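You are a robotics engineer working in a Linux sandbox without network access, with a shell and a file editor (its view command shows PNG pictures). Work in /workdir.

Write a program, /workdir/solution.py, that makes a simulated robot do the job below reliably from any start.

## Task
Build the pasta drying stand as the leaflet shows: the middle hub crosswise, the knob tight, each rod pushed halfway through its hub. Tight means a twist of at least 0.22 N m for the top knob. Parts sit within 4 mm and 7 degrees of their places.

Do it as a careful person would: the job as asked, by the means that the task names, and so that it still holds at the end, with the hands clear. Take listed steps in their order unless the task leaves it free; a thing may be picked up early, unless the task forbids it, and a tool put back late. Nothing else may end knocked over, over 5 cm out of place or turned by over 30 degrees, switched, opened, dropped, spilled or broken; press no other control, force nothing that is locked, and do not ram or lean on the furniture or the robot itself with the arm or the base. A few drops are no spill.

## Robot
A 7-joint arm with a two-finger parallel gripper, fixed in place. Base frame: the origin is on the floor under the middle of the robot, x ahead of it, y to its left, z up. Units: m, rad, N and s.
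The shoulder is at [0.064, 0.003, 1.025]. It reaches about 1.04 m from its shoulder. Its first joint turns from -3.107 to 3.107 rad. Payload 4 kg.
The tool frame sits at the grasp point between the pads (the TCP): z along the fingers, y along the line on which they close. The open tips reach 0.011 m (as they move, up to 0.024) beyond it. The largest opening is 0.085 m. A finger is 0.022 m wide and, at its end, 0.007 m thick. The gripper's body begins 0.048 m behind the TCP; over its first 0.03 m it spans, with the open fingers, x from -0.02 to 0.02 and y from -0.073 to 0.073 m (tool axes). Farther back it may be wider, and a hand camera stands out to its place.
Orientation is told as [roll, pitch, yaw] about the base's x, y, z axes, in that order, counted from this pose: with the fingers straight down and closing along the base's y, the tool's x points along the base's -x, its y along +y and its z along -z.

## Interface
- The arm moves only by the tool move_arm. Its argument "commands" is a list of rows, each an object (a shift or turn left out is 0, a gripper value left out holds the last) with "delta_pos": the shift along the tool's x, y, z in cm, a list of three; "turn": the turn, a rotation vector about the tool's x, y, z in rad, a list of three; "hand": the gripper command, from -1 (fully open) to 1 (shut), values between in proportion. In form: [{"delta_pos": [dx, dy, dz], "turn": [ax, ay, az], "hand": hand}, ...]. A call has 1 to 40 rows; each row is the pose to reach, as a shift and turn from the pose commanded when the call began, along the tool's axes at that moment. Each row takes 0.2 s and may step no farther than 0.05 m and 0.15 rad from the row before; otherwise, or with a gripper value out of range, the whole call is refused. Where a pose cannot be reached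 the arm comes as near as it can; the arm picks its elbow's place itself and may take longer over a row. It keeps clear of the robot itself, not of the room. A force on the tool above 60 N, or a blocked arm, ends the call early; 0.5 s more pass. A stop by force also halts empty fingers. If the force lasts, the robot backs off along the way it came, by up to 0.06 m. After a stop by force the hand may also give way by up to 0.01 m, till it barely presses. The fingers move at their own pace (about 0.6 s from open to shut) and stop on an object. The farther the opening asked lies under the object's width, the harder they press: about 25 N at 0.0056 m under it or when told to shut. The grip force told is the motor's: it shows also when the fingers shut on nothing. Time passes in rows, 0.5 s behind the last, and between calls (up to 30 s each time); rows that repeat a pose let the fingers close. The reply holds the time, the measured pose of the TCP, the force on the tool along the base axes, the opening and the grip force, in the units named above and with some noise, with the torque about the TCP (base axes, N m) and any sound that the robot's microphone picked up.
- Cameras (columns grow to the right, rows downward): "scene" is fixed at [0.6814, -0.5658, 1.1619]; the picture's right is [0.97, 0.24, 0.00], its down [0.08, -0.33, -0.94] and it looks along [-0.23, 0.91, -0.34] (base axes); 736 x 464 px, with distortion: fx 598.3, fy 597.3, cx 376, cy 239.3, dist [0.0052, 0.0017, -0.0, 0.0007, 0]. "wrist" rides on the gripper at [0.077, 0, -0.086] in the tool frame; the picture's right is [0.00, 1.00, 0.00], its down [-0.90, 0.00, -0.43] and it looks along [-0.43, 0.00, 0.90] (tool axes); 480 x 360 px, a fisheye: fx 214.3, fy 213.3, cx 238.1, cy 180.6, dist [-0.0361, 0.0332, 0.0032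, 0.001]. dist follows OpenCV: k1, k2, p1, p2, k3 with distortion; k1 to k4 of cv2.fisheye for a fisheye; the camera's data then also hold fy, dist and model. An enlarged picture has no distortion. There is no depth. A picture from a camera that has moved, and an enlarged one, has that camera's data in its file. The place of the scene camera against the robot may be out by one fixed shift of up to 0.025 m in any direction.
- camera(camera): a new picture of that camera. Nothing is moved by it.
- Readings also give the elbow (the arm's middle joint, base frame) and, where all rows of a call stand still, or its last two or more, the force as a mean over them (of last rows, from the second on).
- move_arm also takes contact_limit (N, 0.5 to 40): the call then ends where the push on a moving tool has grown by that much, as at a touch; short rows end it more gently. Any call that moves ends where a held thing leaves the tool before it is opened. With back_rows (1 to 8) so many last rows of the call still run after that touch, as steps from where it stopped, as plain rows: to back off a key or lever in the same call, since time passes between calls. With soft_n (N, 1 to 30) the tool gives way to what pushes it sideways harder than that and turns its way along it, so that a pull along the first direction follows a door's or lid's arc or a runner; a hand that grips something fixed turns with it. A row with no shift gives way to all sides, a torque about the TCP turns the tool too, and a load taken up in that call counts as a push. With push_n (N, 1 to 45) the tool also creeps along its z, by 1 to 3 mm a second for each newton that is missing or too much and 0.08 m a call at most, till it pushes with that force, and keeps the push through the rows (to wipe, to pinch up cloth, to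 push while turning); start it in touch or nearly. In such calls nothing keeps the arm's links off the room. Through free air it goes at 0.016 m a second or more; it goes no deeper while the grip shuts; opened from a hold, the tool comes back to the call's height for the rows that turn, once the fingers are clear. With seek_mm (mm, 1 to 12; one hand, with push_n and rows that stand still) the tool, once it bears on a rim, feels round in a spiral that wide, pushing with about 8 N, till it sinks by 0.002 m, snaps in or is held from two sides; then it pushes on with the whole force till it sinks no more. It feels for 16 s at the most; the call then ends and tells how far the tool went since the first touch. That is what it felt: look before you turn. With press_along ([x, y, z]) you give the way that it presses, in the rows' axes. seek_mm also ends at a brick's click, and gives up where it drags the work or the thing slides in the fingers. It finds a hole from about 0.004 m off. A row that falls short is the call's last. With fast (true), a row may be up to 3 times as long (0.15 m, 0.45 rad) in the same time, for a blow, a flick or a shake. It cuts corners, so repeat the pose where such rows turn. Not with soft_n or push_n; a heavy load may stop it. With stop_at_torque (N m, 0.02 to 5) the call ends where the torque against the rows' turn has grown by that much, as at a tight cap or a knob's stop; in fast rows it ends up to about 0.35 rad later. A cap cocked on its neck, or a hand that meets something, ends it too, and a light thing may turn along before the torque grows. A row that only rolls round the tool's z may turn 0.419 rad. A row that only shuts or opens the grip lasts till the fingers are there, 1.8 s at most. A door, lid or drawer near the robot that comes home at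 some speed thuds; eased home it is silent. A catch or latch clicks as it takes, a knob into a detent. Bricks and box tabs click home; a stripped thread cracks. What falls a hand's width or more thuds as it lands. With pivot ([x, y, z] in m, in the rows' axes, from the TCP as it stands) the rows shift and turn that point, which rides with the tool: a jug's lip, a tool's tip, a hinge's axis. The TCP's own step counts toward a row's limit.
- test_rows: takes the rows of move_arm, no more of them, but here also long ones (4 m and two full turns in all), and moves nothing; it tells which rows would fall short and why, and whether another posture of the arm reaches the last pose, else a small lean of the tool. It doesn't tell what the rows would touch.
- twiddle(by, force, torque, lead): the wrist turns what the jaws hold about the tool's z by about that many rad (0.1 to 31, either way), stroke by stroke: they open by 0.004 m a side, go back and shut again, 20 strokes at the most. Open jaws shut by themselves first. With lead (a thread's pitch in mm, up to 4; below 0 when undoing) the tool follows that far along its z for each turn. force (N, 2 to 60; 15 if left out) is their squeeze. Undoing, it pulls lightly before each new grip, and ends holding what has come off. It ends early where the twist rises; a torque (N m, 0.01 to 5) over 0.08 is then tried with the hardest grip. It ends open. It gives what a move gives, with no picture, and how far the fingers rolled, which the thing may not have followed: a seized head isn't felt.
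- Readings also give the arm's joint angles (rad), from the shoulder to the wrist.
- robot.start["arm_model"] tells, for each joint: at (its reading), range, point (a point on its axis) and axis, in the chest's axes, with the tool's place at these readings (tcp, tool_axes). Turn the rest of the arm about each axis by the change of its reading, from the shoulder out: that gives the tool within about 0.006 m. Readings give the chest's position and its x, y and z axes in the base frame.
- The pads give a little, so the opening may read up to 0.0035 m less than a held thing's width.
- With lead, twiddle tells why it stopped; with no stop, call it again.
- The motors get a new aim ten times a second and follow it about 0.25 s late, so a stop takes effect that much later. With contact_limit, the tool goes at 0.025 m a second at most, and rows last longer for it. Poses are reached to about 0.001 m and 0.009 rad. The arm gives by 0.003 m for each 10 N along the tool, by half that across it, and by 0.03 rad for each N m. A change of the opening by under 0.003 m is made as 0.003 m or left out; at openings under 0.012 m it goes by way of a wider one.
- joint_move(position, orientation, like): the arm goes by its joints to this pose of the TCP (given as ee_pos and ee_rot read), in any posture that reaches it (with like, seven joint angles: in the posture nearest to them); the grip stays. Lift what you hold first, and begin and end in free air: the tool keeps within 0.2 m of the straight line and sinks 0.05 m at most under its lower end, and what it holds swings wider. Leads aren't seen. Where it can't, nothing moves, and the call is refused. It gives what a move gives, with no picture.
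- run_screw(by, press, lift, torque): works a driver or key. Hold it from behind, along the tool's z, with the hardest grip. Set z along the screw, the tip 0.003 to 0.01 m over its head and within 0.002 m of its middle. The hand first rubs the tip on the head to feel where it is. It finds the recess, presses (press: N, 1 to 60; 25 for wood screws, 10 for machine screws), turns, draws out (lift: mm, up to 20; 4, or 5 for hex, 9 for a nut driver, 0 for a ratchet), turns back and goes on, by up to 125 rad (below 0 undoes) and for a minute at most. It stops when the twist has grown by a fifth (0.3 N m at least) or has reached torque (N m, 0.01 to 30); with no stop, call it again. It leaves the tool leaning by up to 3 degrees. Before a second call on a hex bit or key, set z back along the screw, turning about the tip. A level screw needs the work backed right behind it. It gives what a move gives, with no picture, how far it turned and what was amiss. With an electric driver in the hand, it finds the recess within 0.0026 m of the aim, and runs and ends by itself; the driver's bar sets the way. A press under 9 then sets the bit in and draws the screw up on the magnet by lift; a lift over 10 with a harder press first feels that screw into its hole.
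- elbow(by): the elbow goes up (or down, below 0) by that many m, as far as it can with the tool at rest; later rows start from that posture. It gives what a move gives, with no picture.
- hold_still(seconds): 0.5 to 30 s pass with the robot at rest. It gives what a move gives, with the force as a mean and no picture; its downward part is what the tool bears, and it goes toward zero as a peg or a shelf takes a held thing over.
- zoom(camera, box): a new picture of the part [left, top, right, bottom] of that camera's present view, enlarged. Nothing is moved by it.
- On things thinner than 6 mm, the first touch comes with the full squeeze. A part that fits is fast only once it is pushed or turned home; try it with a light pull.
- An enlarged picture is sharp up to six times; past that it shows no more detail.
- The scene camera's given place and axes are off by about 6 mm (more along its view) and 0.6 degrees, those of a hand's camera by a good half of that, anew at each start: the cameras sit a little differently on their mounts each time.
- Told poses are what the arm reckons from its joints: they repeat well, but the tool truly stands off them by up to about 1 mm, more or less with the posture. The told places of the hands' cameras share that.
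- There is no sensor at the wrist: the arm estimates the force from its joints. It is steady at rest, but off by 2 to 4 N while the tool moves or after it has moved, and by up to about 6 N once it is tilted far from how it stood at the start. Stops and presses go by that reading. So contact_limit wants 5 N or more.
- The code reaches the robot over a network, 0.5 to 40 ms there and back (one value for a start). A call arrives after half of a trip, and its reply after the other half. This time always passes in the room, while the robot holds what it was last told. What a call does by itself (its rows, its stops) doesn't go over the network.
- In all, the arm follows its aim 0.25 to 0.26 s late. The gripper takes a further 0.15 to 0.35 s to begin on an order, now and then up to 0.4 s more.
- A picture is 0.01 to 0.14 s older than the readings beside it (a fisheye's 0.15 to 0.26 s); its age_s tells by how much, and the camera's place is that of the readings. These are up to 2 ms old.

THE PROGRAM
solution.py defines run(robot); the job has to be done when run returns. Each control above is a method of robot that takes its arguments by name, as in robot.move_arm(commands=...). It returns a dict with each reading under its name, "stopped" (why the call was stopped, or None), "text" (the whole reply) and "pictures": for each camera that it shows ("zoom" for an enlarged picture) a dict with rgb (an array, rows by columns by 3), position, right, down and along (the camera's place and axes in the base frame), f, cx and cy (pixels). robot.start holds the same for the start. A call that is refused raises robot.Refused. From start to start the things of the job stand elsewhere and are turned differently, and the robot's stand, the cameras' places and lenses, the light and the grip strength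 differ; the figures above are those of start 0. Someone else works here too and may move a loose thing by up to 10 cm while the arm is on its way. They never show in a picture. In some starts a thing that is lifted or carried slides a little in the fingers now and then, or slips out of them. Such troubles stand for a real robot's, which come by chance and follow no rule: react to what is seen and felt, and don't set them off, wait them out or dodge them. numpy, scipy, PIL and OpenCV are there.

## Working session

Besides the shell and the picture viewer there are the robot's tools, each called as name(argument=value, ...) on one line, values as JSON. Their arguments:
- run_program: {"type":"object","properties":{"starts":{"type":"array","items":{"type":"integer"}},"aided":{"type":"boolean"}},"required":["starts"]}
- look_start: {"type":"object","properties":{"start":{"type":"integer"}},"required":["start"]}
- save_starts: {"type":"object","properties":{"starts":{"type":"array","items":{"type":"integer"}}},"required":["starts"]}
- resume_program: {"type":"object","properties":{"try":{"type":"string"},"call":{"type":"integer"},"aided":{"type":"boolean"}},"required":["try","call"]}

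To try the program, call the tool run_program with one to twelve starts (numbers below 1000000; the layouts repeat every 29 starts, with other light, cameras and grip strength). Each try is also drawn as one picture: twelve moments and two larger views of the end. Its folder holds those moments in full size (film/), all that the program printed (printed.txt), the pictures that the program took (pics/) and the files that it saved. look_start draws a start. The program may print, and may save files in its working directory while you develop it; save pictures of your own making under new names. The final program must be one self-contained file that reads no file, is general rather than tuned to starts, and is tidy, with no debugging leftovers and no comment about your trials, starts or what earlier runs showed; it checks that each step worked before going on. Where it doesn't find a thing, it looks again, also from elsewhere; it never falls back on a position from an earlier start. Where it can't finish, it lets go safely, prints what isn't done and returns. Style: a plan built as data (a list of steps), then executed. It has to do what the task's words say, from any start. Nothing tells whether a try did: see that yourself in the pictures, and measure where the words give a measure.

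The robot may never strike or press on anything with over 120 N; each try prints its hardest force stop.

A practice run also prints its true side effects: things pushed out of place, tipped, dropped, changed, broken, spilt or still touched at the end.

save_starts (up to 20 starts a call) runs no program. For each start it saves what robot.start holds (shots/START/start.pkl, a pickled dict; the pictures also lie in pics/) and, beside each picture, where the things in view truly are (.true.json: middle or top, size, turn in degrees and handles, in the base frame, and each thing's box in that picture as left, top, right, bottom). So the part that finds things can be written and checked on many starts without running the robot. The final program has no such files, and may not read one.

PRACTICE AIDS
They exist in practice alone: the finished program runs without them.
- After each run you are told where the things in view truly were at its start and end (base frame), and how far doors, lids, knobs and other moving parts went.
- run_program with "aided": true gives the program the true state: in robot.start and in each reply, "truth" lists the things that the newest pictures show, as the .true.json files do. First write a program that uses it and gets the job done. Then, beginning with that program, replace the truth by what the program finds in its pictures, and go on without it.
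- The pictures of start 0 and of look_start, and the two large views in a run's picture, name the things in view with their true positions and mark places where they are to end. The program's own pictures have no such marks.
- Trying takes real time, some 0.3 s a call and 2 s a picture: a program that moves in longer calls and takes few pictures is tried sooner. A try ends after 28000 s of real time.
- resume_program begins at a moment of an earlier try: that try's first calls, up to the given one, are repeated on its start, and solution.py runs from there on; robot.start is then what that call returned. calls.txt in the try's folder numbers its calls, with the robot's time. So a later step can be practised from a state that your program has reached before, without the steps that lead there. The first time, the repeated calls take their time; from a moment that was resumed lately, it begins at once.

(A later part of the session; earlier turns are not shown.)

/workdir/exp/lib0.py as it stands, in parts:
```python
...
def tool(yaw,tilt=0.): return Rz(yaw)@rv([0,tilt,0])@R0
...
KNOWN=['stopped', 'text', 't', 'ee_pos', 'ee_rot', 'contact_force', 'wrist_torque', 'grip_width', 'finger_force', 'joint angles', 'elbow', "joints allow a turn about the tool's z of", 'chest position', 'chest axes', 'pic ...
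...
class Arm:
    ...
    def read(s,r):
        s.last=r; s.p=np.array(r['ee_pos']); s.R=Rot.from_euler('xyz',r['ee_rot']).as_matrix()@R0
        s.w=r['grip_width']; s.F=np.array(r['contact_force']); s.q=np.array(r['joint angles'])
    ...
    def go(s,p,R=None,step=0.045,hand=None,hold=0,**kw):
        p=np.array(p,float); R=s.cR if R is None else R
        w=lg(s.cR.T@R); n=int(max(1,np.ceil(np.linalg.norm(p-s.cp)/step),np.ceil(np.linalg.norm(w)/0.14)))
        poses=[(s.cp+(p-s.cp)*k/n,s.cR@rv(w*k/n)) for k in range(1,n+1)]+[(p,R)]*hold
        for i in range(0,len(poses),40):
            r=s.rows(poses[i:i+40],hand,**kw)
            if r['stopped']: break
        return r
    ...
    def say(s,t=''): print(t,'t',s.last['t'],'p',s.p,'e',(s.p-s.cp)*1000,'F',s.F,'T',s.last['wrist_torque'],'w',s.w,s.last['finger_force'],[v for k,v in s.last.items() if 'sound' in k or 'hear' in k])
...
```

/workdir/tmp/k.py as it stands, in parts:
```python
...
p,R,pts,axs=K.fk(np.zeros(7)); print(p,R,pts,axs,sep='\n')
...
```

resume_program(try="007_start2", call=150, aided=true)

```text
start 2: the program ran to its end; ended at 413 s after 64 calls; force stops 0; side effects: none; picture: runs/010_start2/film.png
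truly, at the start (base frame, m): marble foot middle [0.466, 0.326, 0.89], turned -134.0 degrees; collar middle [0.275, 0.561, 0.77], turned 28.0 degrees; hub middle [0.137, 0.466, 0.766], turned -40.0 degrees; collar middle [0.175, 0.378, 0.77], turned 43.0 degrees; hub middle [0.201, 0.529, 0.766], turned -46.0 degrees; collar middle [0.334, 0.551, 0.77], turned -25.0 degrees; hub middle [0.219, 0.621, 0.766], turned 9.0 degrees; drying rod middle [0.537, 0.21, 0.771], turned -45.0 degrees; drying rod middle [0.563, 0.184, 0.771], turned -45.0 degrees; drying rod middle [0.589, 0.157, 0.771], turned -45.0 degrees; drying rod middle [0.615, 0.131, 0.771], turned -45.0 degrees; drying rod middle [0.641, 0.104, 0.771], turned -45.0 degrees; drying rod middle [0.667, 0.078, 0.771], turned -45.0 degrees; top knob middle [0.279, 0.271, 0.769], turned 106.0 degrees
truly, at the end (base frame, m): marble foot middle [0.466, 0.326, 0.89], turned -134.0 degrees; collar middle [0.466, 0.326, 0.968], turned 42.0 degrees; hub middle [0.466, 0.326, 0.872], turned -138.0 degrees; collar middle [0.466, 0.325, 0.904], turned 45.0 degrees; hub middle [0.467, 0.326, 0.936], turned -45.0 degrees; collar middle [0.466, 0.325, 0.84], turned -44.0 degrees; hub middle [0.466, 0.326, 1.0], turned 40.0 degrees; drying rod middle [0.537, 0.21, 0.771], turned -45.0 degrees; drying rod middle [0.563, 0.184, 0.771], turned -45.0 degrees; drying rod middle [0.589, 0.157, 0.771], turned -45.0 degrees; drying rod middle [0.615, 0.131, 0.771], turned -45.0 degrees; drying rod middle [0.641, 0.104, 0.771], turned -45.0 degrees; drying rod middle [0.451, 0.313, 0.999], turned 40.0 degrees; top knob middle [0.466, 0.326, 1.031], turned 56.0 degrees; pasta board middle [0.412, 0.337, 0.756], turned -45.0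 degrees; pasta stand leaflet middle [0.611, 0.512, 0.873], turned -45.0 degrees
0.48, 0.11] w 0.0096 37.9 []
    [([0.466, 0.326, 0.89], -134.0, 0), ([0.528, 0.221, 0.996], 40.0, 92)]
    [([0.466, 0.326, 0.89], -134.0, 0), ([0.528, 0.221, 1.0], 40.0, 90)]
push t 392.3 p [0.5436 0.202  1.0153] e [-0.0388 -0.4911  0.5578] F [ 0.5 -0.4 -0.2] T [0.07, 0.05, 0.08] w 0.0096 38.1 []
push t 394.0 p [0.5341 0.2141 1.0151] e [0.1031 0.1182 0.3578] F [ 1.1 -0.9  0.2] T [0.06, 0.21, -0.03] w 0.0096 37.6 []
push t 395.7 p [0.5244 0.2259 1.0145] e [ 0.0449  0.4276 -0.2422] F [ 1.3 -1.4 -0.4] T [0.28, 0.18, 0.25] w 0.0096 37.9 []
push t 397.4 p [0.5148 0.2373 1.0149] e [0.0867 0.3369 0.1578] F [ 0.2 -3.4 -0.2] T [0.63, 0.05, 0.0] w 0.0096 37.4 []
    [([0.466, 0.326, 0.89], -134.0, 0), ([0.49, 0.267, 1.0], 40.0, 90)]
    [([0.466, 0.326, 0.89], -134.0, 0), ([0.49, 0.267, 0.998], 40.0, 92)]
regrip t 401.2 p [0.5528 0.1913 1.0126] e [-0.4806  0.2996 -0.1422] F [ 0.4 -0.4  0.1] T [0.14, 0.21, -0.02] w 0.0096 38.1 []
    [([0.466, 0.326, 0.89], -134.0, 0), ([0.49, 0.267, 0.998], 40.0, 92)]
    [([0.466, 0.326, 0.89], -134.0, 0), ([0.49, 0.267, 1.0], 40.0, 90)]
push t 403.7 p [0.5433 0.2036 1.0178] e [-0.0469  0.7611  0.2787] F [-0.5 -1.5  1.4] T [0.3, -0.03, 0.01] w 0.0096 38.1 []
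push t 405.4 p [0.5338 0.2145 1.0173] e [ 0.0949  0.1705 -0.2213] F [ 2.2 -0.6  1.3] T [0.09, 0.25, 0.03] w 0.0096 37.9 []
push t 407.1 p [0.5238 0.2264 1.0179] e [-0.2633  0.5798  0.3787] F [ 0.8 -1.6  0.8] T [0.15, -0.15, 0.0] w 0.0096 37.5 []
push t 408.8 p [0.5142 0.2381 1.0178] e [-0.2215  0.7891  0.2787] F [ 0.4 -2.   0. ] T [0.48, 0.0, 0.01] w 0.0096 38.0 []
    [([0.466, 0.326, 0.89], -134.0, 0), ([0.451, 0.313, 1.0], 40.0, 90)]
    [([0.466, 0.326, 0.89], -134.0, 0), ([0.451, 0.313, 0.999], 40.0, 90)]
[([0.466, 0.326, 0.89], -134.0, 0), ([0.466, 0.326, 0.872], -138.0, 0), ([0.467, 0.326, 0.936], -45.0, 0), ([0.466, 0.326, 1.0], 40.0, 0), ([0.537, 0.21, 0.771], -45.0, 90), ([0.563, 0.184, 0.771], -45.0, 90), ([0.589, 0.157, 0.771], -45.0, 90), ([0.615, 0.131, 0.771], -45.0, 90), ([0.641, 0.104, 0.771], -45.0, 90), ([0.451, 0.313, 0.999], 40.0, 90)]
t: 413.1
ee_pos: [0.5569, 0.1859, 1.0546]
ee_rot: [0.002, 0.435, -0.873]
contact_force: [0.7, -0.5, 0.4]
wrist_torque: [0.23, 0.14, 0.16]
grip_width: 0.0196
finger_force: 0.1
joint angles: [0.187, 0.702, 0.099, 0.904, -0.431, 1.775, 2.128]
elbow: [0.3291, 0.0449, 1.3461]
out of reach, approached as far as the arm can: row 1
chest position: [-0.0, -0.0, 1.0248]
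chest axes: [[1.0, 0.0, 0.0], [0.0, 1.0, 0.0], [0.0, 0.0, 1.0]]
```

```bash
cd /workdir; cut -c1-140 runs/010_start2/printed.txt | head -30; cat > exp/e6.py <<'E'
def run(robot):
    a=Arm.__new__(Arm); a.r=robot; a.read(robot.start); a.cp,a.cR=a.p.copy(),a.R.copy(); a.n=0
    def st(): 
        c=robot.camera(camera='wrist'); print('    ',[(t['name'],t['centre'],t['yaw']) for t in c['truth'] if t['name'] in('marble foot','top knob')])
    st(); a.go(a.cp+[0,0,0.03],hand=-0.8); a.go(a.cp,tool(np.radians(260))); r=robot.elbow(by=0.3); a.read(r); print(a.q,a.p,r['t']); a.cp,a.cR=a.p.copy(),a.R.copy()
    a.go([0.4812,0.236,1.06],tool(np.radians(260)));  a.go([0.4812,0.236,1.04]); a.say('at')
    for force,tq in [(30,0.2),(60,0.25),(60,0.35),(60,0.45),(60,0.6),(60,1.0)]:
        r=robot.twiddle(by=1.0,force=force,torque=tq); a.read(r); print(force,tq,r['t'],{k:v for k,v in r.items() if k not in KNOWN},r['stopped'],r['ee_rot'],r['wrist_torque']); st()
E
cat exp/lib0.py exp/kin.py exp/e6.py > solution.py
```

```text
prerod t 375.5 p [0.681  0.0921 0.7824] e [-0.1421 -0.0421 -0.6   ] F [-1.   0.3  2.5] T [-0.22, 0.18, -0.18] w 0.0304 0.0 []
rod grip t 376.8 p [0.6812 0.0923 0.7837] e [0.0579 0.1579 0.7   ] F [-0.5  0.9  1. ] T [-0.2, 0.2, -0.27] w 0.0096 37.9 []
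hover t 382.6 p [0.5479 0.1964 1.0126] e [-0.2447 -0.2506  0.2997] F [1.  0.8 0.3] T [-0.01, 0.26, 0.11] w 0.0096 37.5 []
tip err [ 0.3309  0.2777 -0.4994]
in t 384.9 p [0.5335 0.2157 1.0122] e [0.5505 0.4699 0.2493] F [ 1.4 -0.3  0.1] T [0.09, 0.12, 0.12] w 0.0096 37.5 []
in2 t 386.7 p [0.5144 0.2373 1.0117] e [-0.5514  0.6207 -0.2507] F [ 1.  -1.4  0.7] T [0.21, 0.07, -0.08] w 0.0096 37.8 []
open t 387.8 p [0.5152 0.2369 1.0119] e [ 0.2486  0.2207 -0.0507] F [ 0.  -0.6  0.3] T [-0.01, -0.04, 0.03] w 0.0204 0.0 []
    [([0.466, 0.326, 0.89], -134.0, 0), ([0.528, 0.222, 0.996], 40.0, 92)]
regrip t 389.8 p [0.553  0.1914 1.0099] e [-0.5187  0.6833 -0.0507] F [ 2.8 -1.   1.1] T [0.15, 0.48, 0.11] w 0.0096 37.9 []
    [([0.466, 0.326, 0.89], -134.0, 0), ([0.528, 0.221, 0.996], 40.0, 92)]
    [([0.466, 0.326, 0.89], -134.0, 0), ([0.528, 0.221, 1.0], 40.0, 90)]
push t 392.3 p [0.5436 0.202  1.0153] e [-0.0388 -0.4911  0.5578] F [ 0.5 -0.4 -0.2] T [0.07, 0.05, 0.08] w 0.0096 38.1 []
push t 394.0 p [0.5341 0.2141 1.0151] e [0.1031 0.1182 0.3578] F [ 1.1 -0.9  0.2] T [0.06, 0.21, -0.03] w 0.0096 37.6 []
push t 395.7 p [0.5244 0.2259 1.0145] e [ 0.0449  0.4276 -0.2422] F [ 1.3 -1.4 -0.4] T [0.28, 0.18, 0.25] w 0.0096 37.9 []
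push t 397.4 p [0.5148 0.2373 1.0149] e [0.0867 0.3369 0.1578] F [ 0.2 -3.4 -0.2] T [0.63, 0.05, 0.0] w 0.0096 37.4 []
    [([0.466, 0.326, 0.89], -134.0, 0), ([0.49, 0.267, 1.0], 40.0, 90)]
    [([0.466, 0.326, 0.89], -134.0, 0), ([0.49, 0.267, 0.998], 40.0, 92)]
regrip t 401.2 p [0.5528 0.1913 1.0126] e [-0.4806  0.2996 -0.1422] F [ 0.4 -0.4  0.1] T [0.14, 0.21, -0.02] w 0.0096 38.1 []
    [([0.466, 0.326, 0.89], -134.0, 0), ([0.49, 0.267, 0.998], 40.0, 92)]
    [([0.466, 0.326, 0.89], -134.0, 0), ([0.49, 0.267, 1.0], 40.0, 90)]
push t 403.7 p [0.5433 0.2036 1.0178] e [-0.0469  0.7611  0.2787] F [-0.5 -1.5  1.4] T [0.3, -0.03, 0.01] w 0.0096 38.1 []
push t 405.4 p [0.5338 0.2145 1.0173] e [ 0.0949  0.1705 -0.2213] F [ 2.2 -0.6  1.3] T [0.09, 0.25, 0.03] w 0.0096 37.9 []
push t 407.1 p [0.5238 0.2264 1.0179] e [-0.2633  0.5798  0.3787] F [ 0.8 -1.6  0.8] T [0.15, -0.15, 0.0] w 0.0096 37.5 []
push t 408.8 p [0.5142 0.2381 1.0178] e [-0.2215  0.7891  0.2787] F [ 0.4 -2.   0. ] T [0.48, 0.0, 0.01] w 0.0096 38.0 []
    [([0.466, 0.326, 0.89], -134.0, 0), ([0.451, 0.313, 1.0], 40.0, 90)]
    [([0.466, 0.326, 0.89], -134.0, 0), ([0.451, 0.313, 0.999], 40.0, 90)]
[([0.466, 0.326, 0.89], -134.0, 0), ([0.466, 0.326, 0.872], -138.0, 0), ([0.467, 0.326, 0.936], -45.0, 0), ([0.466, 0.326, 1.0], 40.0, 0), (
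t: 413.1
ee_pos: [0.5569, 0.1859, 1.0546]
ee_rot: [0.002, 0.435, -0.873]
```

resume_program(try="007_start6", call=148, aided=true)

```text
start 6: the program ran to its end; ended at 477 s after 18 calls; force stops 0; side effects: none; picture: runs/011_start6/film.png
truly, at the start (base frame, m): marble foot middle [0.482, 0.235, 0.89], turned 137.0 degrees; collar middle [0.323, 0.281, 0.77], turned -62.0 degrees; hub middle [0.152, 0.385, 0.766], turned -40.0 degrees; collar middle [0.345, 0.175, 0.77], turned -88.0 degrees; hub middle [0.216, 0.449, 0.766], turned -46.0 degrees; collar middle [0.337, 0.566, 0.77], turned 166.0 degrees; hub middle [0.166, 0.537, 0.766], turned -91.0 degrees; drying rod middle [0.554, 0.132, 0.771], turned -45.0 degrees; drying rod middle [0.58, 0.106, 0.771], turned -45.0 degrees; drying rod middle [0.606, 0.08, 0.771], turned -45.0 degrees; drying rod middle [0.632, 0.054, 0.771], turned -45.0 degrees; drying rod middle [0.658, 0.028, 0.771], turned -45.0 degrees; drying rod middle [0.684, 0.001, 0.771], turned -45.0 degrees; top knob middle [0.382, 0.089, 0.769], turned 146.0 degrees; pasta stand leaflet middle [0.611, 0.441, 0.873], turned -45.0 degrees; pasta board middle [0.428, 0.258, 0.756], turned -45.0 degrees
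truly, at the end (base frame, m): marble foot middle [0.481, 0.236, 0.89], turned 137.0 degrees; collar middle [0.481, 0.236, 0.84], turned -44.0 degrees; hub middle [0.481, 0.236, 0.872], turned -137.0 degrees; collar middle [0.482, 0.236, 0.904], turned -44.0 degrees; hub middle [0.481, 0.236, 0.936], turned -45.0 degrees; collar middle [0.482, 0.236, 0.968], turned 137.0 degrees; hub middle [0.481, 0.236, 1.0], turned -133.0 degrees; drying rod middle [0.554, 0.132, 0.771], turned -45.0 degrees; drying rod middle [0.58, 0.106, 0.771], turned -45.0 degrees; drying rod middle [0.606, 0.08, 0.771], turned -45.0 degrees; drying rod middle [0.632, 0.054, 0.771], turned -45.0 degrees; drying rod middle [0.658, 0.028, 0.771], turned -45.0 degrees; drying rod middle [0.684, 0.001, 0.771], turned -45.0 degrees; top knob middle [0.481, 0.236, 1.031], turned -144.0 degrees; pasta board middle [0.428, 0.258, 0.756], turned -45.0 degrees; pasta stand leaflet middle [0.611, 0.441, 0.873], turned -45.0 degrees
     [('marble foot', [0.481, 0.236, 0.89], 137.0), ('top knob', [0.481, 0.236, 1.031], -115.0)]
  resync [-0.0001  0.0006  0.0014] [ 0.0062 -0.0192 -1.4972]
  extra {'out of reach, approached as far as the arm can': 'row 4 (row 4: joint 6, 7 at its end (1 is at the shoulder); short by 0.002 m and 0.175 rad)'}
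[ 1.169  1.012  1.96   1.257 -1.077  2.049 -3.061] [0.4819 0.2353 1.0758] 374.6
  resync [-0.0001  0.0019 -0.0158] [ 0.007  -0.0184 -1.4882]
  extra {'out of reach, approached as far as the arm can': 'row 1 (row 1: joint 6, 7 at its end (1 is at the shoulder); short by 0.001 m and 0.122 rad)'}
at t 376.1 p [0.4817 0.2357 1.0392] e [ 0.5 -0.3 -0.8] F [ 2.8  0.2 -0.9] T [-0.21, 0.48, 0.09] w 0.0768 0.0 []
30 0.2 397.1 {'mean force': [2.8, -2.61, 0.5], 'fingers rolled': 0.035, 'strokes': 2} the twist at the wrist rose to the torque asked for [-0.007, 0.01, 0.988] [0.2, 0.53, -0.07]
     [('marble foot', [0.481, 0.236, 0.89], 137.0), ('top knob', [0.481, 0.236, 1.031], -133.0)]
60 0.25 410.4 {'mean force': [2.14, -0.05, -0.39], 'fingers rolled': 0.017, 'strokes': 2} the twist at the wrist rose to the torque asked for [-0.005, 0.011, 0.944] [-0.21, 0.35, -0.04]
     [('marble foot', [0.481, 0.236, 0.89], 137.0), ('top knob', [0.481, 0.236, 1.031], -137.0)]
60 0.35 423.4 {'mean force': [0.51, -0.56, 0.54], 'fingers rolled': 0.035, 'strokes': 2} the twist at the wrist rose to the torque asked for [-0.007, 0.01, 0.848] [0.05, 0.07, -0.17]
     [('marble foot', [0.481, 0.236, 0.89], 137.0), ('top knob', [0.481, 0.236, 1.031], -138.0)]
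60 0.45 445.3 {'mean force': [1.52, -1.27, 1.62], 'fingers rolled': 0.367, 'strokes': 2} the twist at the wrist rose to the torque asked for [-0.012, 0.003, 0.367] [-0.11, 0.31, 0.06]
     [('marble foot', [0.481, 0.236, 0.89], 137.0), ('top knob', [0.481, 0.236, 1.031], -142.0)]
60 0.6 461.2 {'mean force': [2.41, -1.35, -0.63], 'fingers rolled': 0.995, 'strokes': 1} None [-0.014, 0.002, 0.327] [0.1, 0.19, 0.05]
     [('marble foot', [0.481, 0.236, 0.89], 137.0), ('top knob', [0.481, 0.236, 1.031], -143.0)]
60 1.0 476.7 {'mean force': [1.9, -2.2, -0.12], 'fingers rolled': 0.995, 'strokes': 1} None [-0.016, 0.0, 0.283] [0.06, 0.27, 0.09]
     [('marble foot', [0.481, 0.236, 0.89], 137.0), ('top knob', [0.481, 0.236, 1.031], -144.0)]
```

```bash
cd /workdir && ls -la . exp src runs tmp | head -120 && cat exp/lib0.py && cat exp/kin.py
```

```text
.:
total 44
drwxr-xr-x  9 agent agent 4096 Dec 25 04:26 .
drwxr-xr-x 22 root  root  4096 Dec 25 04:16 ..
drwxr-xr-x  2 agent agent 4096 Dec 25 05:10 exp
drwxr-xr-x  2 agent agent 4096 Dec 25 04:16 pics
drwxr-xr-x 13 agent agent 4096 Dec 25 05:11 runs
drwxr-xr-x 31 agent agent 4096 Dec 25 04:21 shots
-rw-r--r--  1 agent agent 6361 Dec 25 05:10 solution.py
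drwxr-xr-x  2 agent agent 4096 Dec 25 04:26 src
drwxr-xr-x  3 agent agent 4096 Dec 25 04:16 start0
drwxr-xr-x  2 agent agent 4096 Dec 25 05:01 tmp

exp:
total 44
drwxr-xr-x 2 agent agent 4096 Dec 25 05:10 .
drwxr-xr-x 9 agent agent 4096 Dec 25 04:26 ..
-rw-r--r-- 1 agent agent 1116 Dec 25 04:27 e1.py
-rw-r--r-- 1 agent agent 1699 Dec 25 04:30 e2.py
-rw-r--r-- 1 agent agent 3704 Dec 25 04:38 e3.py
-rw-r--r-- 1 agent agent 2528 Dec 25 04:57 e4.py
-rw-r--r-- 1 agent agent 2695 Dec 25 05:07 e5.py
-rw-r--r-- 1 agent agent  799 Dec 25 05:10 e6.py
-rw-r--r-- 1 agent agent 1523 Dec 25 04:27 kin.py
-rw-r--r-- 1 agent agent 4039 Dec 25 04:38 lib0.py
-rw-r--r-- 1 agent agent  749 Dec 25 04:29 mont.py

runs:
total 52
drwxr-xr-x 13 agent agent 4096 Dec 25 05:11 .
drwxr-xr-x  9 agent agent 4096 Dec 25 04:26 ..
drwxr-xr-x  4 agent agent 4096 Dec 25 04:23 003_start0
drwxr-xr-x  4 agent agent 4096 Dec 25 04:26 004_start0
drwxr-xr-x  4 agent agent 4096 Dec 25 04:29 005_start0
drwxr-xr-x  4 agent agent 4096 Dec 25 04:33 006_start0
drwxr-xr-x  4 agent agent 4096 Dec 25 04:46 007_start2
drwxr-xr-x  4 agent agent 4096 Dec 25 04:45 007_start5
drwxr-xr-x  4 agent agent 4096 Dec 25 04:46 007_start6
drwxr-xr-x  4 agent agent 4096 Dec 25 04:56 008_start2
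drwxr-xr-x  4 agent agent 4096 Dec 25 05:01 009_start2
drwxr-xr-x  4 agent agent 4096 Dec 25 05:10 010_start2
drwxr-xr-x  4 agent agent 4096 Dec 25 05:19 011_start6

src:
total 8
drwxr-xr-x 2 agent agent 4096 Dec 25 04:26 .
drwxr-xr-x 9 agent agent 4096 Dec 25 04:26 ..

tmp:
total 25296
drwxr-xr-x 2 agent agent    4096 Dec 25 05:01 .
drwxr-xr-x 9 agent agent    4096 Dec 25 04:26 ..
-rw-r--r-- 1 agent agent 2271410 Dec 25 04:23 a.png
-rw-r--r-- 1 agent agent 2743454 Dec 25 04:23 b.png
-rw-r--r-- 1 agent agent  537563 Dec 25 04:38 h054.png
-rw-r--r-- 1 agent agent  556771 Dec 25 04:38 h057.png
-rw-r--r-- 1 agent agent  551561 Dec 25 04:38 h060.png
-rw-r--r-- 1 agent agent    4828 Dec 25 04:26 k.py
-rw-r--r-- 1 agent agent 1997757 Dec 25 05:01 m.png
-rw-r--r-- 1 agent agent 2019584 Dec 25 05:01 m2.png
-rw-r--r-- 1 agent agent 3162039 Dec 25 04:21 sc0.png
-rw-r--r-- 1 agent agent 3193513 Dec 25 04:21 sc12.png
-rw-r--r-- 1 agent agent 3058635 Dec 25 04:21 sc18.png
-rw-r--r-- 1 agent agent 2692703 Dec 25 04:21 sc24.png
-rw-r--r-- 1 agent agent 3081394 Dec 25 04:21 sc6.png
import time, pickle
import numpy as np, cv2
from scipy.spatial.transform import Rotation as Rot
np.set_printoptions(precision=4,suppress=True,linewidth=160)
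R0=np.diag([-1.,1,-1])
CAM_P=np.array([0.077,0,-0.086])
def rv(v): return Rot.from_rotvec(v).as_matrix()
def lg(R): return Rot.from_matrix(R).as_rotvec()
def Rz(a): return rv([0,0,a])
def tool(yaw,tilt=0.): return Rz(yaw)@rv([0,tilt,0])@R0
def hand_for(w): return float(np.clip(1-2*w/0.085,-1,1))
KNOWN=['stopped', 'text', 't', 'ee_pos', 'ee_rot', 'contact_force', 'wrist_torque', 'grip_width', 'finger_force', 'joint angles', 'elbow', "joints allow a turn about the tool's z of", 'chest position', 'chest axes', 'pictures','truth']
def best_yaw(y,p,per):
    az=np.arctan2(p[1],p[0]-0.06)+np.pi
    return y+per*np.round((az-y)/per)
class Arm:
    def __init__(s,robot):
        s.r=robot; s.read(robot.start); s.cp,s.cR=s.p.copy(),s.R.copy(); s.truth=robot.start.get('truth'); s.wp=robot.start['pictures']['wrist']; s.sp=robot.start['pictures']['scene']; s.n=0
    def read(s,r):
        s.last=r; s.p=np.array(r['ee_pos']); s.R=Rot.from_euler('xyz',r['ee_rot']).as_matrix()@R0
        s.w=r['grip_width']; s.F=np.array(r['contact_force']); s.q=np.array(r['joint angles'])
    def rows(s,poses,hand=None,**kw):
        rows=[]
        for p,R in poses:
            row={'delta_pos':(100*s.cR.T@(p-s.cp)).tolist(),'turn':lg(s.cR.T@R).tolist()}
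            if hand is not None: row['hand']=hand
            rows.append(row)
        r=s.r.move_arm(commands=rows,**kw); s.read(r); s.n+=1
        if r['stopped'] or kw.get('push_n') or kw.get('soft_n'):
            print('  stopped:',r['stopped']); s.cp,s.cR=s.p.copy(),s.R.copy()
        else:
            s.cp,s.cR=np.array(poses[-1][0]),poses[-1][1]
            if np.linalg.norm(s.cp-s.p)>0.004 or np.linalg.norm(lg(s.cR.T@s.R))>0.02: print('  resync',s.cp-s.p,lg(s.cR.T@s.R)); s.cp,s.cR=s.p.copy(),s.R.copy()
        extra={k:v for k,v in r.items() if k not in KNOWN}
        extra={k:v for k,v in extra.items() if not k.startswith('stopped') and k!='mean force'}
        if extra: print('  extra',extra)
        return r
    def go(s,p,R=None,step=0.045,hand=None,hold=0,**kw):
        p=np.array(p,float); R=s.cR if R is None else R
        w=lg(s.cR.T@R); n=int(max(1,np.ceil(np.linalg.norm(p-s.cp)/step),np.ceil(np.linalg.norm(w)/0.14)))
        poses=[(s.cp+(p-s.cp)*k/n,s.cR@rv(w*k/n)) for k in range(1,n+1)]+[(p,R)]*hold
        for i in range(0,len(poses),40):
            r=s.rows(poses[i:i+40],hand,**kw)
            if r['stopped']: break
        return r
    def fine(s,p,R,n=3):
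        for i in range(n):
            dp=p-s.p; dw=lg(R@s.R.T)
            print('   err',dp*1000,dw*1000)
            if np.linalg.norm(dp)<2e-4 and np.linalg.norm(dw)<0.002: break
            s.rows([(s.cp+dp,rv(dw)@s.cR)])
    def grip(s,w): return s.rows([(s.cp,s.cR)],hand_for(w))
    def say(s,t=''): print(t,'t',s.last['t'],'p',s.p,'e',(s.p-s.cp)*1000,'F',s.F,'T',s.last['wrist_torque'],'w',s.w,s.last['finger_force'],[v for k,v in s.last.items() if 'sound' in k or 'hear' in k])
    def wzoom(s,P,rad):
        c=s.p+s.R@CAM_P; ax=np.array([[0,1,0],[-.9026,0,-.4305],[-.4305,0,.9026]])@s.R.T
        d=ax@(np.array(P)-c); th=np.arctan2(np.hypot(*d[:2]),d[2]); w=s.wp; k=w['dist']
        td=th*(1+k[0]*th**2+k[1]*th**4+k[2]*th**6+k[3]*th**8); u=d[:2]/np.hypot(*d[:2])*td*w['f']+[w['cx'],w['cy']]
        h=rad/np.linalg.norm(d)*w['f']
        box=[max(0,int(u[0]-h)),max(0,int(u[1]-h)),min(480,int(u[0]+h)),min(360,int(u[1]+h))]
        r=s.r.zoom(camera='wrist',box=box); z=r['pictures']['zoom']; return z
    def szoom(s,P,rad):
        w=s.sp; d=np.array([w['right'],w['down'],w['along']])@(np.array(P)-w['position']); u=d[:2]/d[2]*w['f']+[w['cx'],w['cy']]; h=rad/d[2]*w['f']
        H,W=w['rgb'].shape[:2]
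        r=s.r.zoom(camera='scene',box=[max(0,int(u[0]-h)),max(0,int(u[1]-h)),min(W,int(u[0]+h)),min(H,int(u[1]+h))]); return r['pictures']['zoom']
    def things(s,name): return [t for t in s.truth if t['name']==name]
class Kin:
    def __init__(s,start):
        m=start['arm_model']; s.q0=np.array(m['at']); s.lim=np.array(m['range']); s.pt=np.array(m['point'])+start['chest position']; s.ax=np.array(m['axis']); s.ax/=np.linalg.norm(s.ax,axis=1)[:,None]
        s.p0=np.array(m['tcp'])+start['chest position']; s.R0=np.array(m['tool_axes']).T
    def fk(s,q):
        R=np.eye(3); t=np.zeros(3); pts=[];axs=[]
        for i in range(7):
            pts.append(R@s.pt[i]+t); axs.append(R@s.ax[i])
            Ri=rv(s.ax[i]*(q[i]-s.q0[i])); t=t+R@(s.pt[i]-Ri@s.pt[i]); R=R@Ri
        return R@s.p0+t,R@s.R0,np.array(pts),np.array(axs)
    def ik(s,p,R,q,qn=None,it=60):
        q=np.array(q,float)
        for k in range(it):
            pp,RR,pts,axs=s.fk(q); e=np.r_[p-pp,lg(R@RR.T)]
            J=np.vstack([np.cross(axs,pp-pts).T,axs.T]); Ji=J.T@np.linalg.inv(J@J.T+1e-4*np.eye(6))
            dq=Ji@e
            if qn is not None and k<it-10: dq+=0.3*(np.eye(7)-Ji@J)@(np.array([0,0,1,0,1,0,0])*(qn-q))
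            q+=dq*min(1,0.4/max(1e-9,np.abs(dq).max()))
        return q,np.linalg.norm(e)
def jmove(a,K,p,R):
    az=np.arctan2(p[1],p[0]-0.06); yaw=np.arctan2(-R[1,0],-R[0,0]); q7=(yaw-az+2*np.pi)%(2*np.pi)-np.pi
    q7=(yaw-az+np.pi+np.pi)%(2*np.pi)-np.pi
    q,e=K.ik(np.array(p),R,[az,.3,0,1.5,0,1.2,q7],np.zeros(7))
    r=a.r.joint_move(position=list(map(float,p)),orientation=Rot.from_matrix(R@R0).as_euler('xyz').tolist(),like=q.tolist()); a.read(r); a.cp,a.cR=np.array(p,float),R
    print('jm',q,a.q,r['stopped'],r['t'])
```

```bash
cd /workdir && cat shots/0/pics/000_scene.true.json | head -c 6000; echo; cat shots/0/pics/000_wrist.json; cat exp/mont.py
```

```text
{"time_s": 0.0, "things": [{"name": "marble foot", "centre": [0.475, 0.255, 0.89], "size": [0.16, 0.16, 0.276], "yaw": -44.0, "tilt": 0, "foot_top_z": [0.752, 1.028], "box": [322, 119, 426, 321]}, {"name": "collar", "centre": [0.467, 0.409, 0.77], "size": [0.026, 0.026, 0.036], "yaw": -34.0, "tilt": 0, "foot_top_z": [0.752, 0.788], "box": [381, 238, 401, 264]}, {"name": "hub", "centre": [0.187, 0.421, 0.766], "size": [0.066, 0.04, 0.028], "yaw": -40.0, "tilt": 0, "foot_top_z": [0.752, 0.78], "box": [233, 227, 267, 253]}, {"name": "collar", "centre": [0.274, 0.403, 0.77], "size": [0.026, 0.026, 0.036], "yaw": -62.0, "tilt": 0, "foot_top_z": [0.752, 0.788], "box": [280, 233, 297, 257]}, {"name": "hub", "centre": [0.251, 0.484, 0.766], "size": [0.066, 0.04, 0.028], "yaw": -46.0, "tilt": 0, "foot_top_z": [0.752, 0.78], "box": [278, 219, 309, 243]}, {"name": "collar", "centre": [0.308, 0.24, 0.77], "size": [0.026, 0.026, 0.036], "yaw": -104.0, "tilt": 0, "foot_top_z": [0.752, 0.788], "box": [258, 267, 282, 295]}, {"name": "hub", "centre": [0.298, 0.613, 0.766], "size": [0.066, 0.04, 0.028], "yaw": 72.0, "tilt":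 0, "foot_top_z": [0.752, 0.78], "box": [318, 204, 351, 226]}, {"name": "drying rod", "centre": [0.589, 0.168, 0.771], "size": [0.01, 0.01, 0.28], "yaw": -45.0, "tilt": 90, "foot_top_z": [0.766, 0.776], "box": [348, 293, 516, 350]}, {"name": "drying rod", "centre": [0.615, 0.141, 0.771], "size": [0.01, 0.01, 0.28], "yaw": -45.0, "tilt": 90, "foot_top_z": [0.766, 0.776], "box": [363, 303, 535, 363]}, {"name": "drying rod", "centre": [0.641, 0.115, 0.771], "size": [0.01, 0.01, 0.28], "yaw": -45.0, "tilt": 90, "foot_top_z": [0.766, 0.776], "box": [379, 313, 555, 378]}, {"name": "drying rod", "centre": [0.668, 0.089, 0.771], "size": [0.01, 0.01, 0.28], "yaw": -45.0, "tilt": 90, "foot_top_z": [0.766, 0.776], "box": [395, 323, 576, 394]}, {"name": "drying rod", "centre": [0.694, 0.063, 0.771], "size": [0.01, 0.01, 0.28], "yaw": -45.0, "tilt": 90, "foot_top_z": [0.766, 0.776], "box": [414, 335, 598, 411]}, {"name": "drying rod", "centre": [0.72, 0.037, 0.771], "size": [0.01, 0.01, 0.28], "yaw": -45.0, "tilt": 90, "foot_top_z": [0.766, 0.776], "box": [435, 348, 623, 430]}, {"name": "top knob", "centre": [0.431, 0.127, 0.769], "size": [0.038, 0.038, 0.034], "yaw": -98.0, "tilt": 0, "foot_top_z": [0.752, 0.786], "box": [305, 308, 333, 338]}]}
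{"position": [0.3915, -0.0354, 1.1537], "right": [0.0024, 1.0, 0.0018], "down": [0.9019, -0.0029, 0.4318], "along": [0.4318, 0.0006, -0.9019], "f": 214.3, "cx": 238.1, "cy": 180.6, "fy": 213.3, "dist": [-0.0361, 0.0332, 0.0032, 0.001], "model": "fisheye", "age_s": 0.223}import sys,glob
from PIL import Image, ImageDraw
def mont(fs,out,cols=3,size=(480,480)):
    rows=(len(fs)+cols-1)//cols
    W=Image.new('RGB',(size[0]*cols,size[1]*rows))
    for i,f in enumerate(fs):
        im=Image.open(f).convert('RGB'); im.thumbnail(size); ImageDraw.Draw(im).text((3,3),f.split('/')[-1],fill=(255,255,0)); W.paste(im,((i%cols)*size[0],(i//cols)*size[1]))
    W.save(out)
if __name__=='__main__':
    run=sys.argv[1]; cols=int(sys.argv[2]); sz=int(sys.argv[3]); idx=sys.argv[4:]
    fs=[]
    for i in idx:
        if '-' in i: rng=range(int(i.split('-')[0]),int(i.split('-')[1])+1)
        else: rng=[int(i)]
        for k in rng: fs+=sorted(glob.glob(f'runs/{run}*/pics/{k:03d}_*.png'))
    mont(fs,'tmp/m.png',cols,(sz,sz))
```

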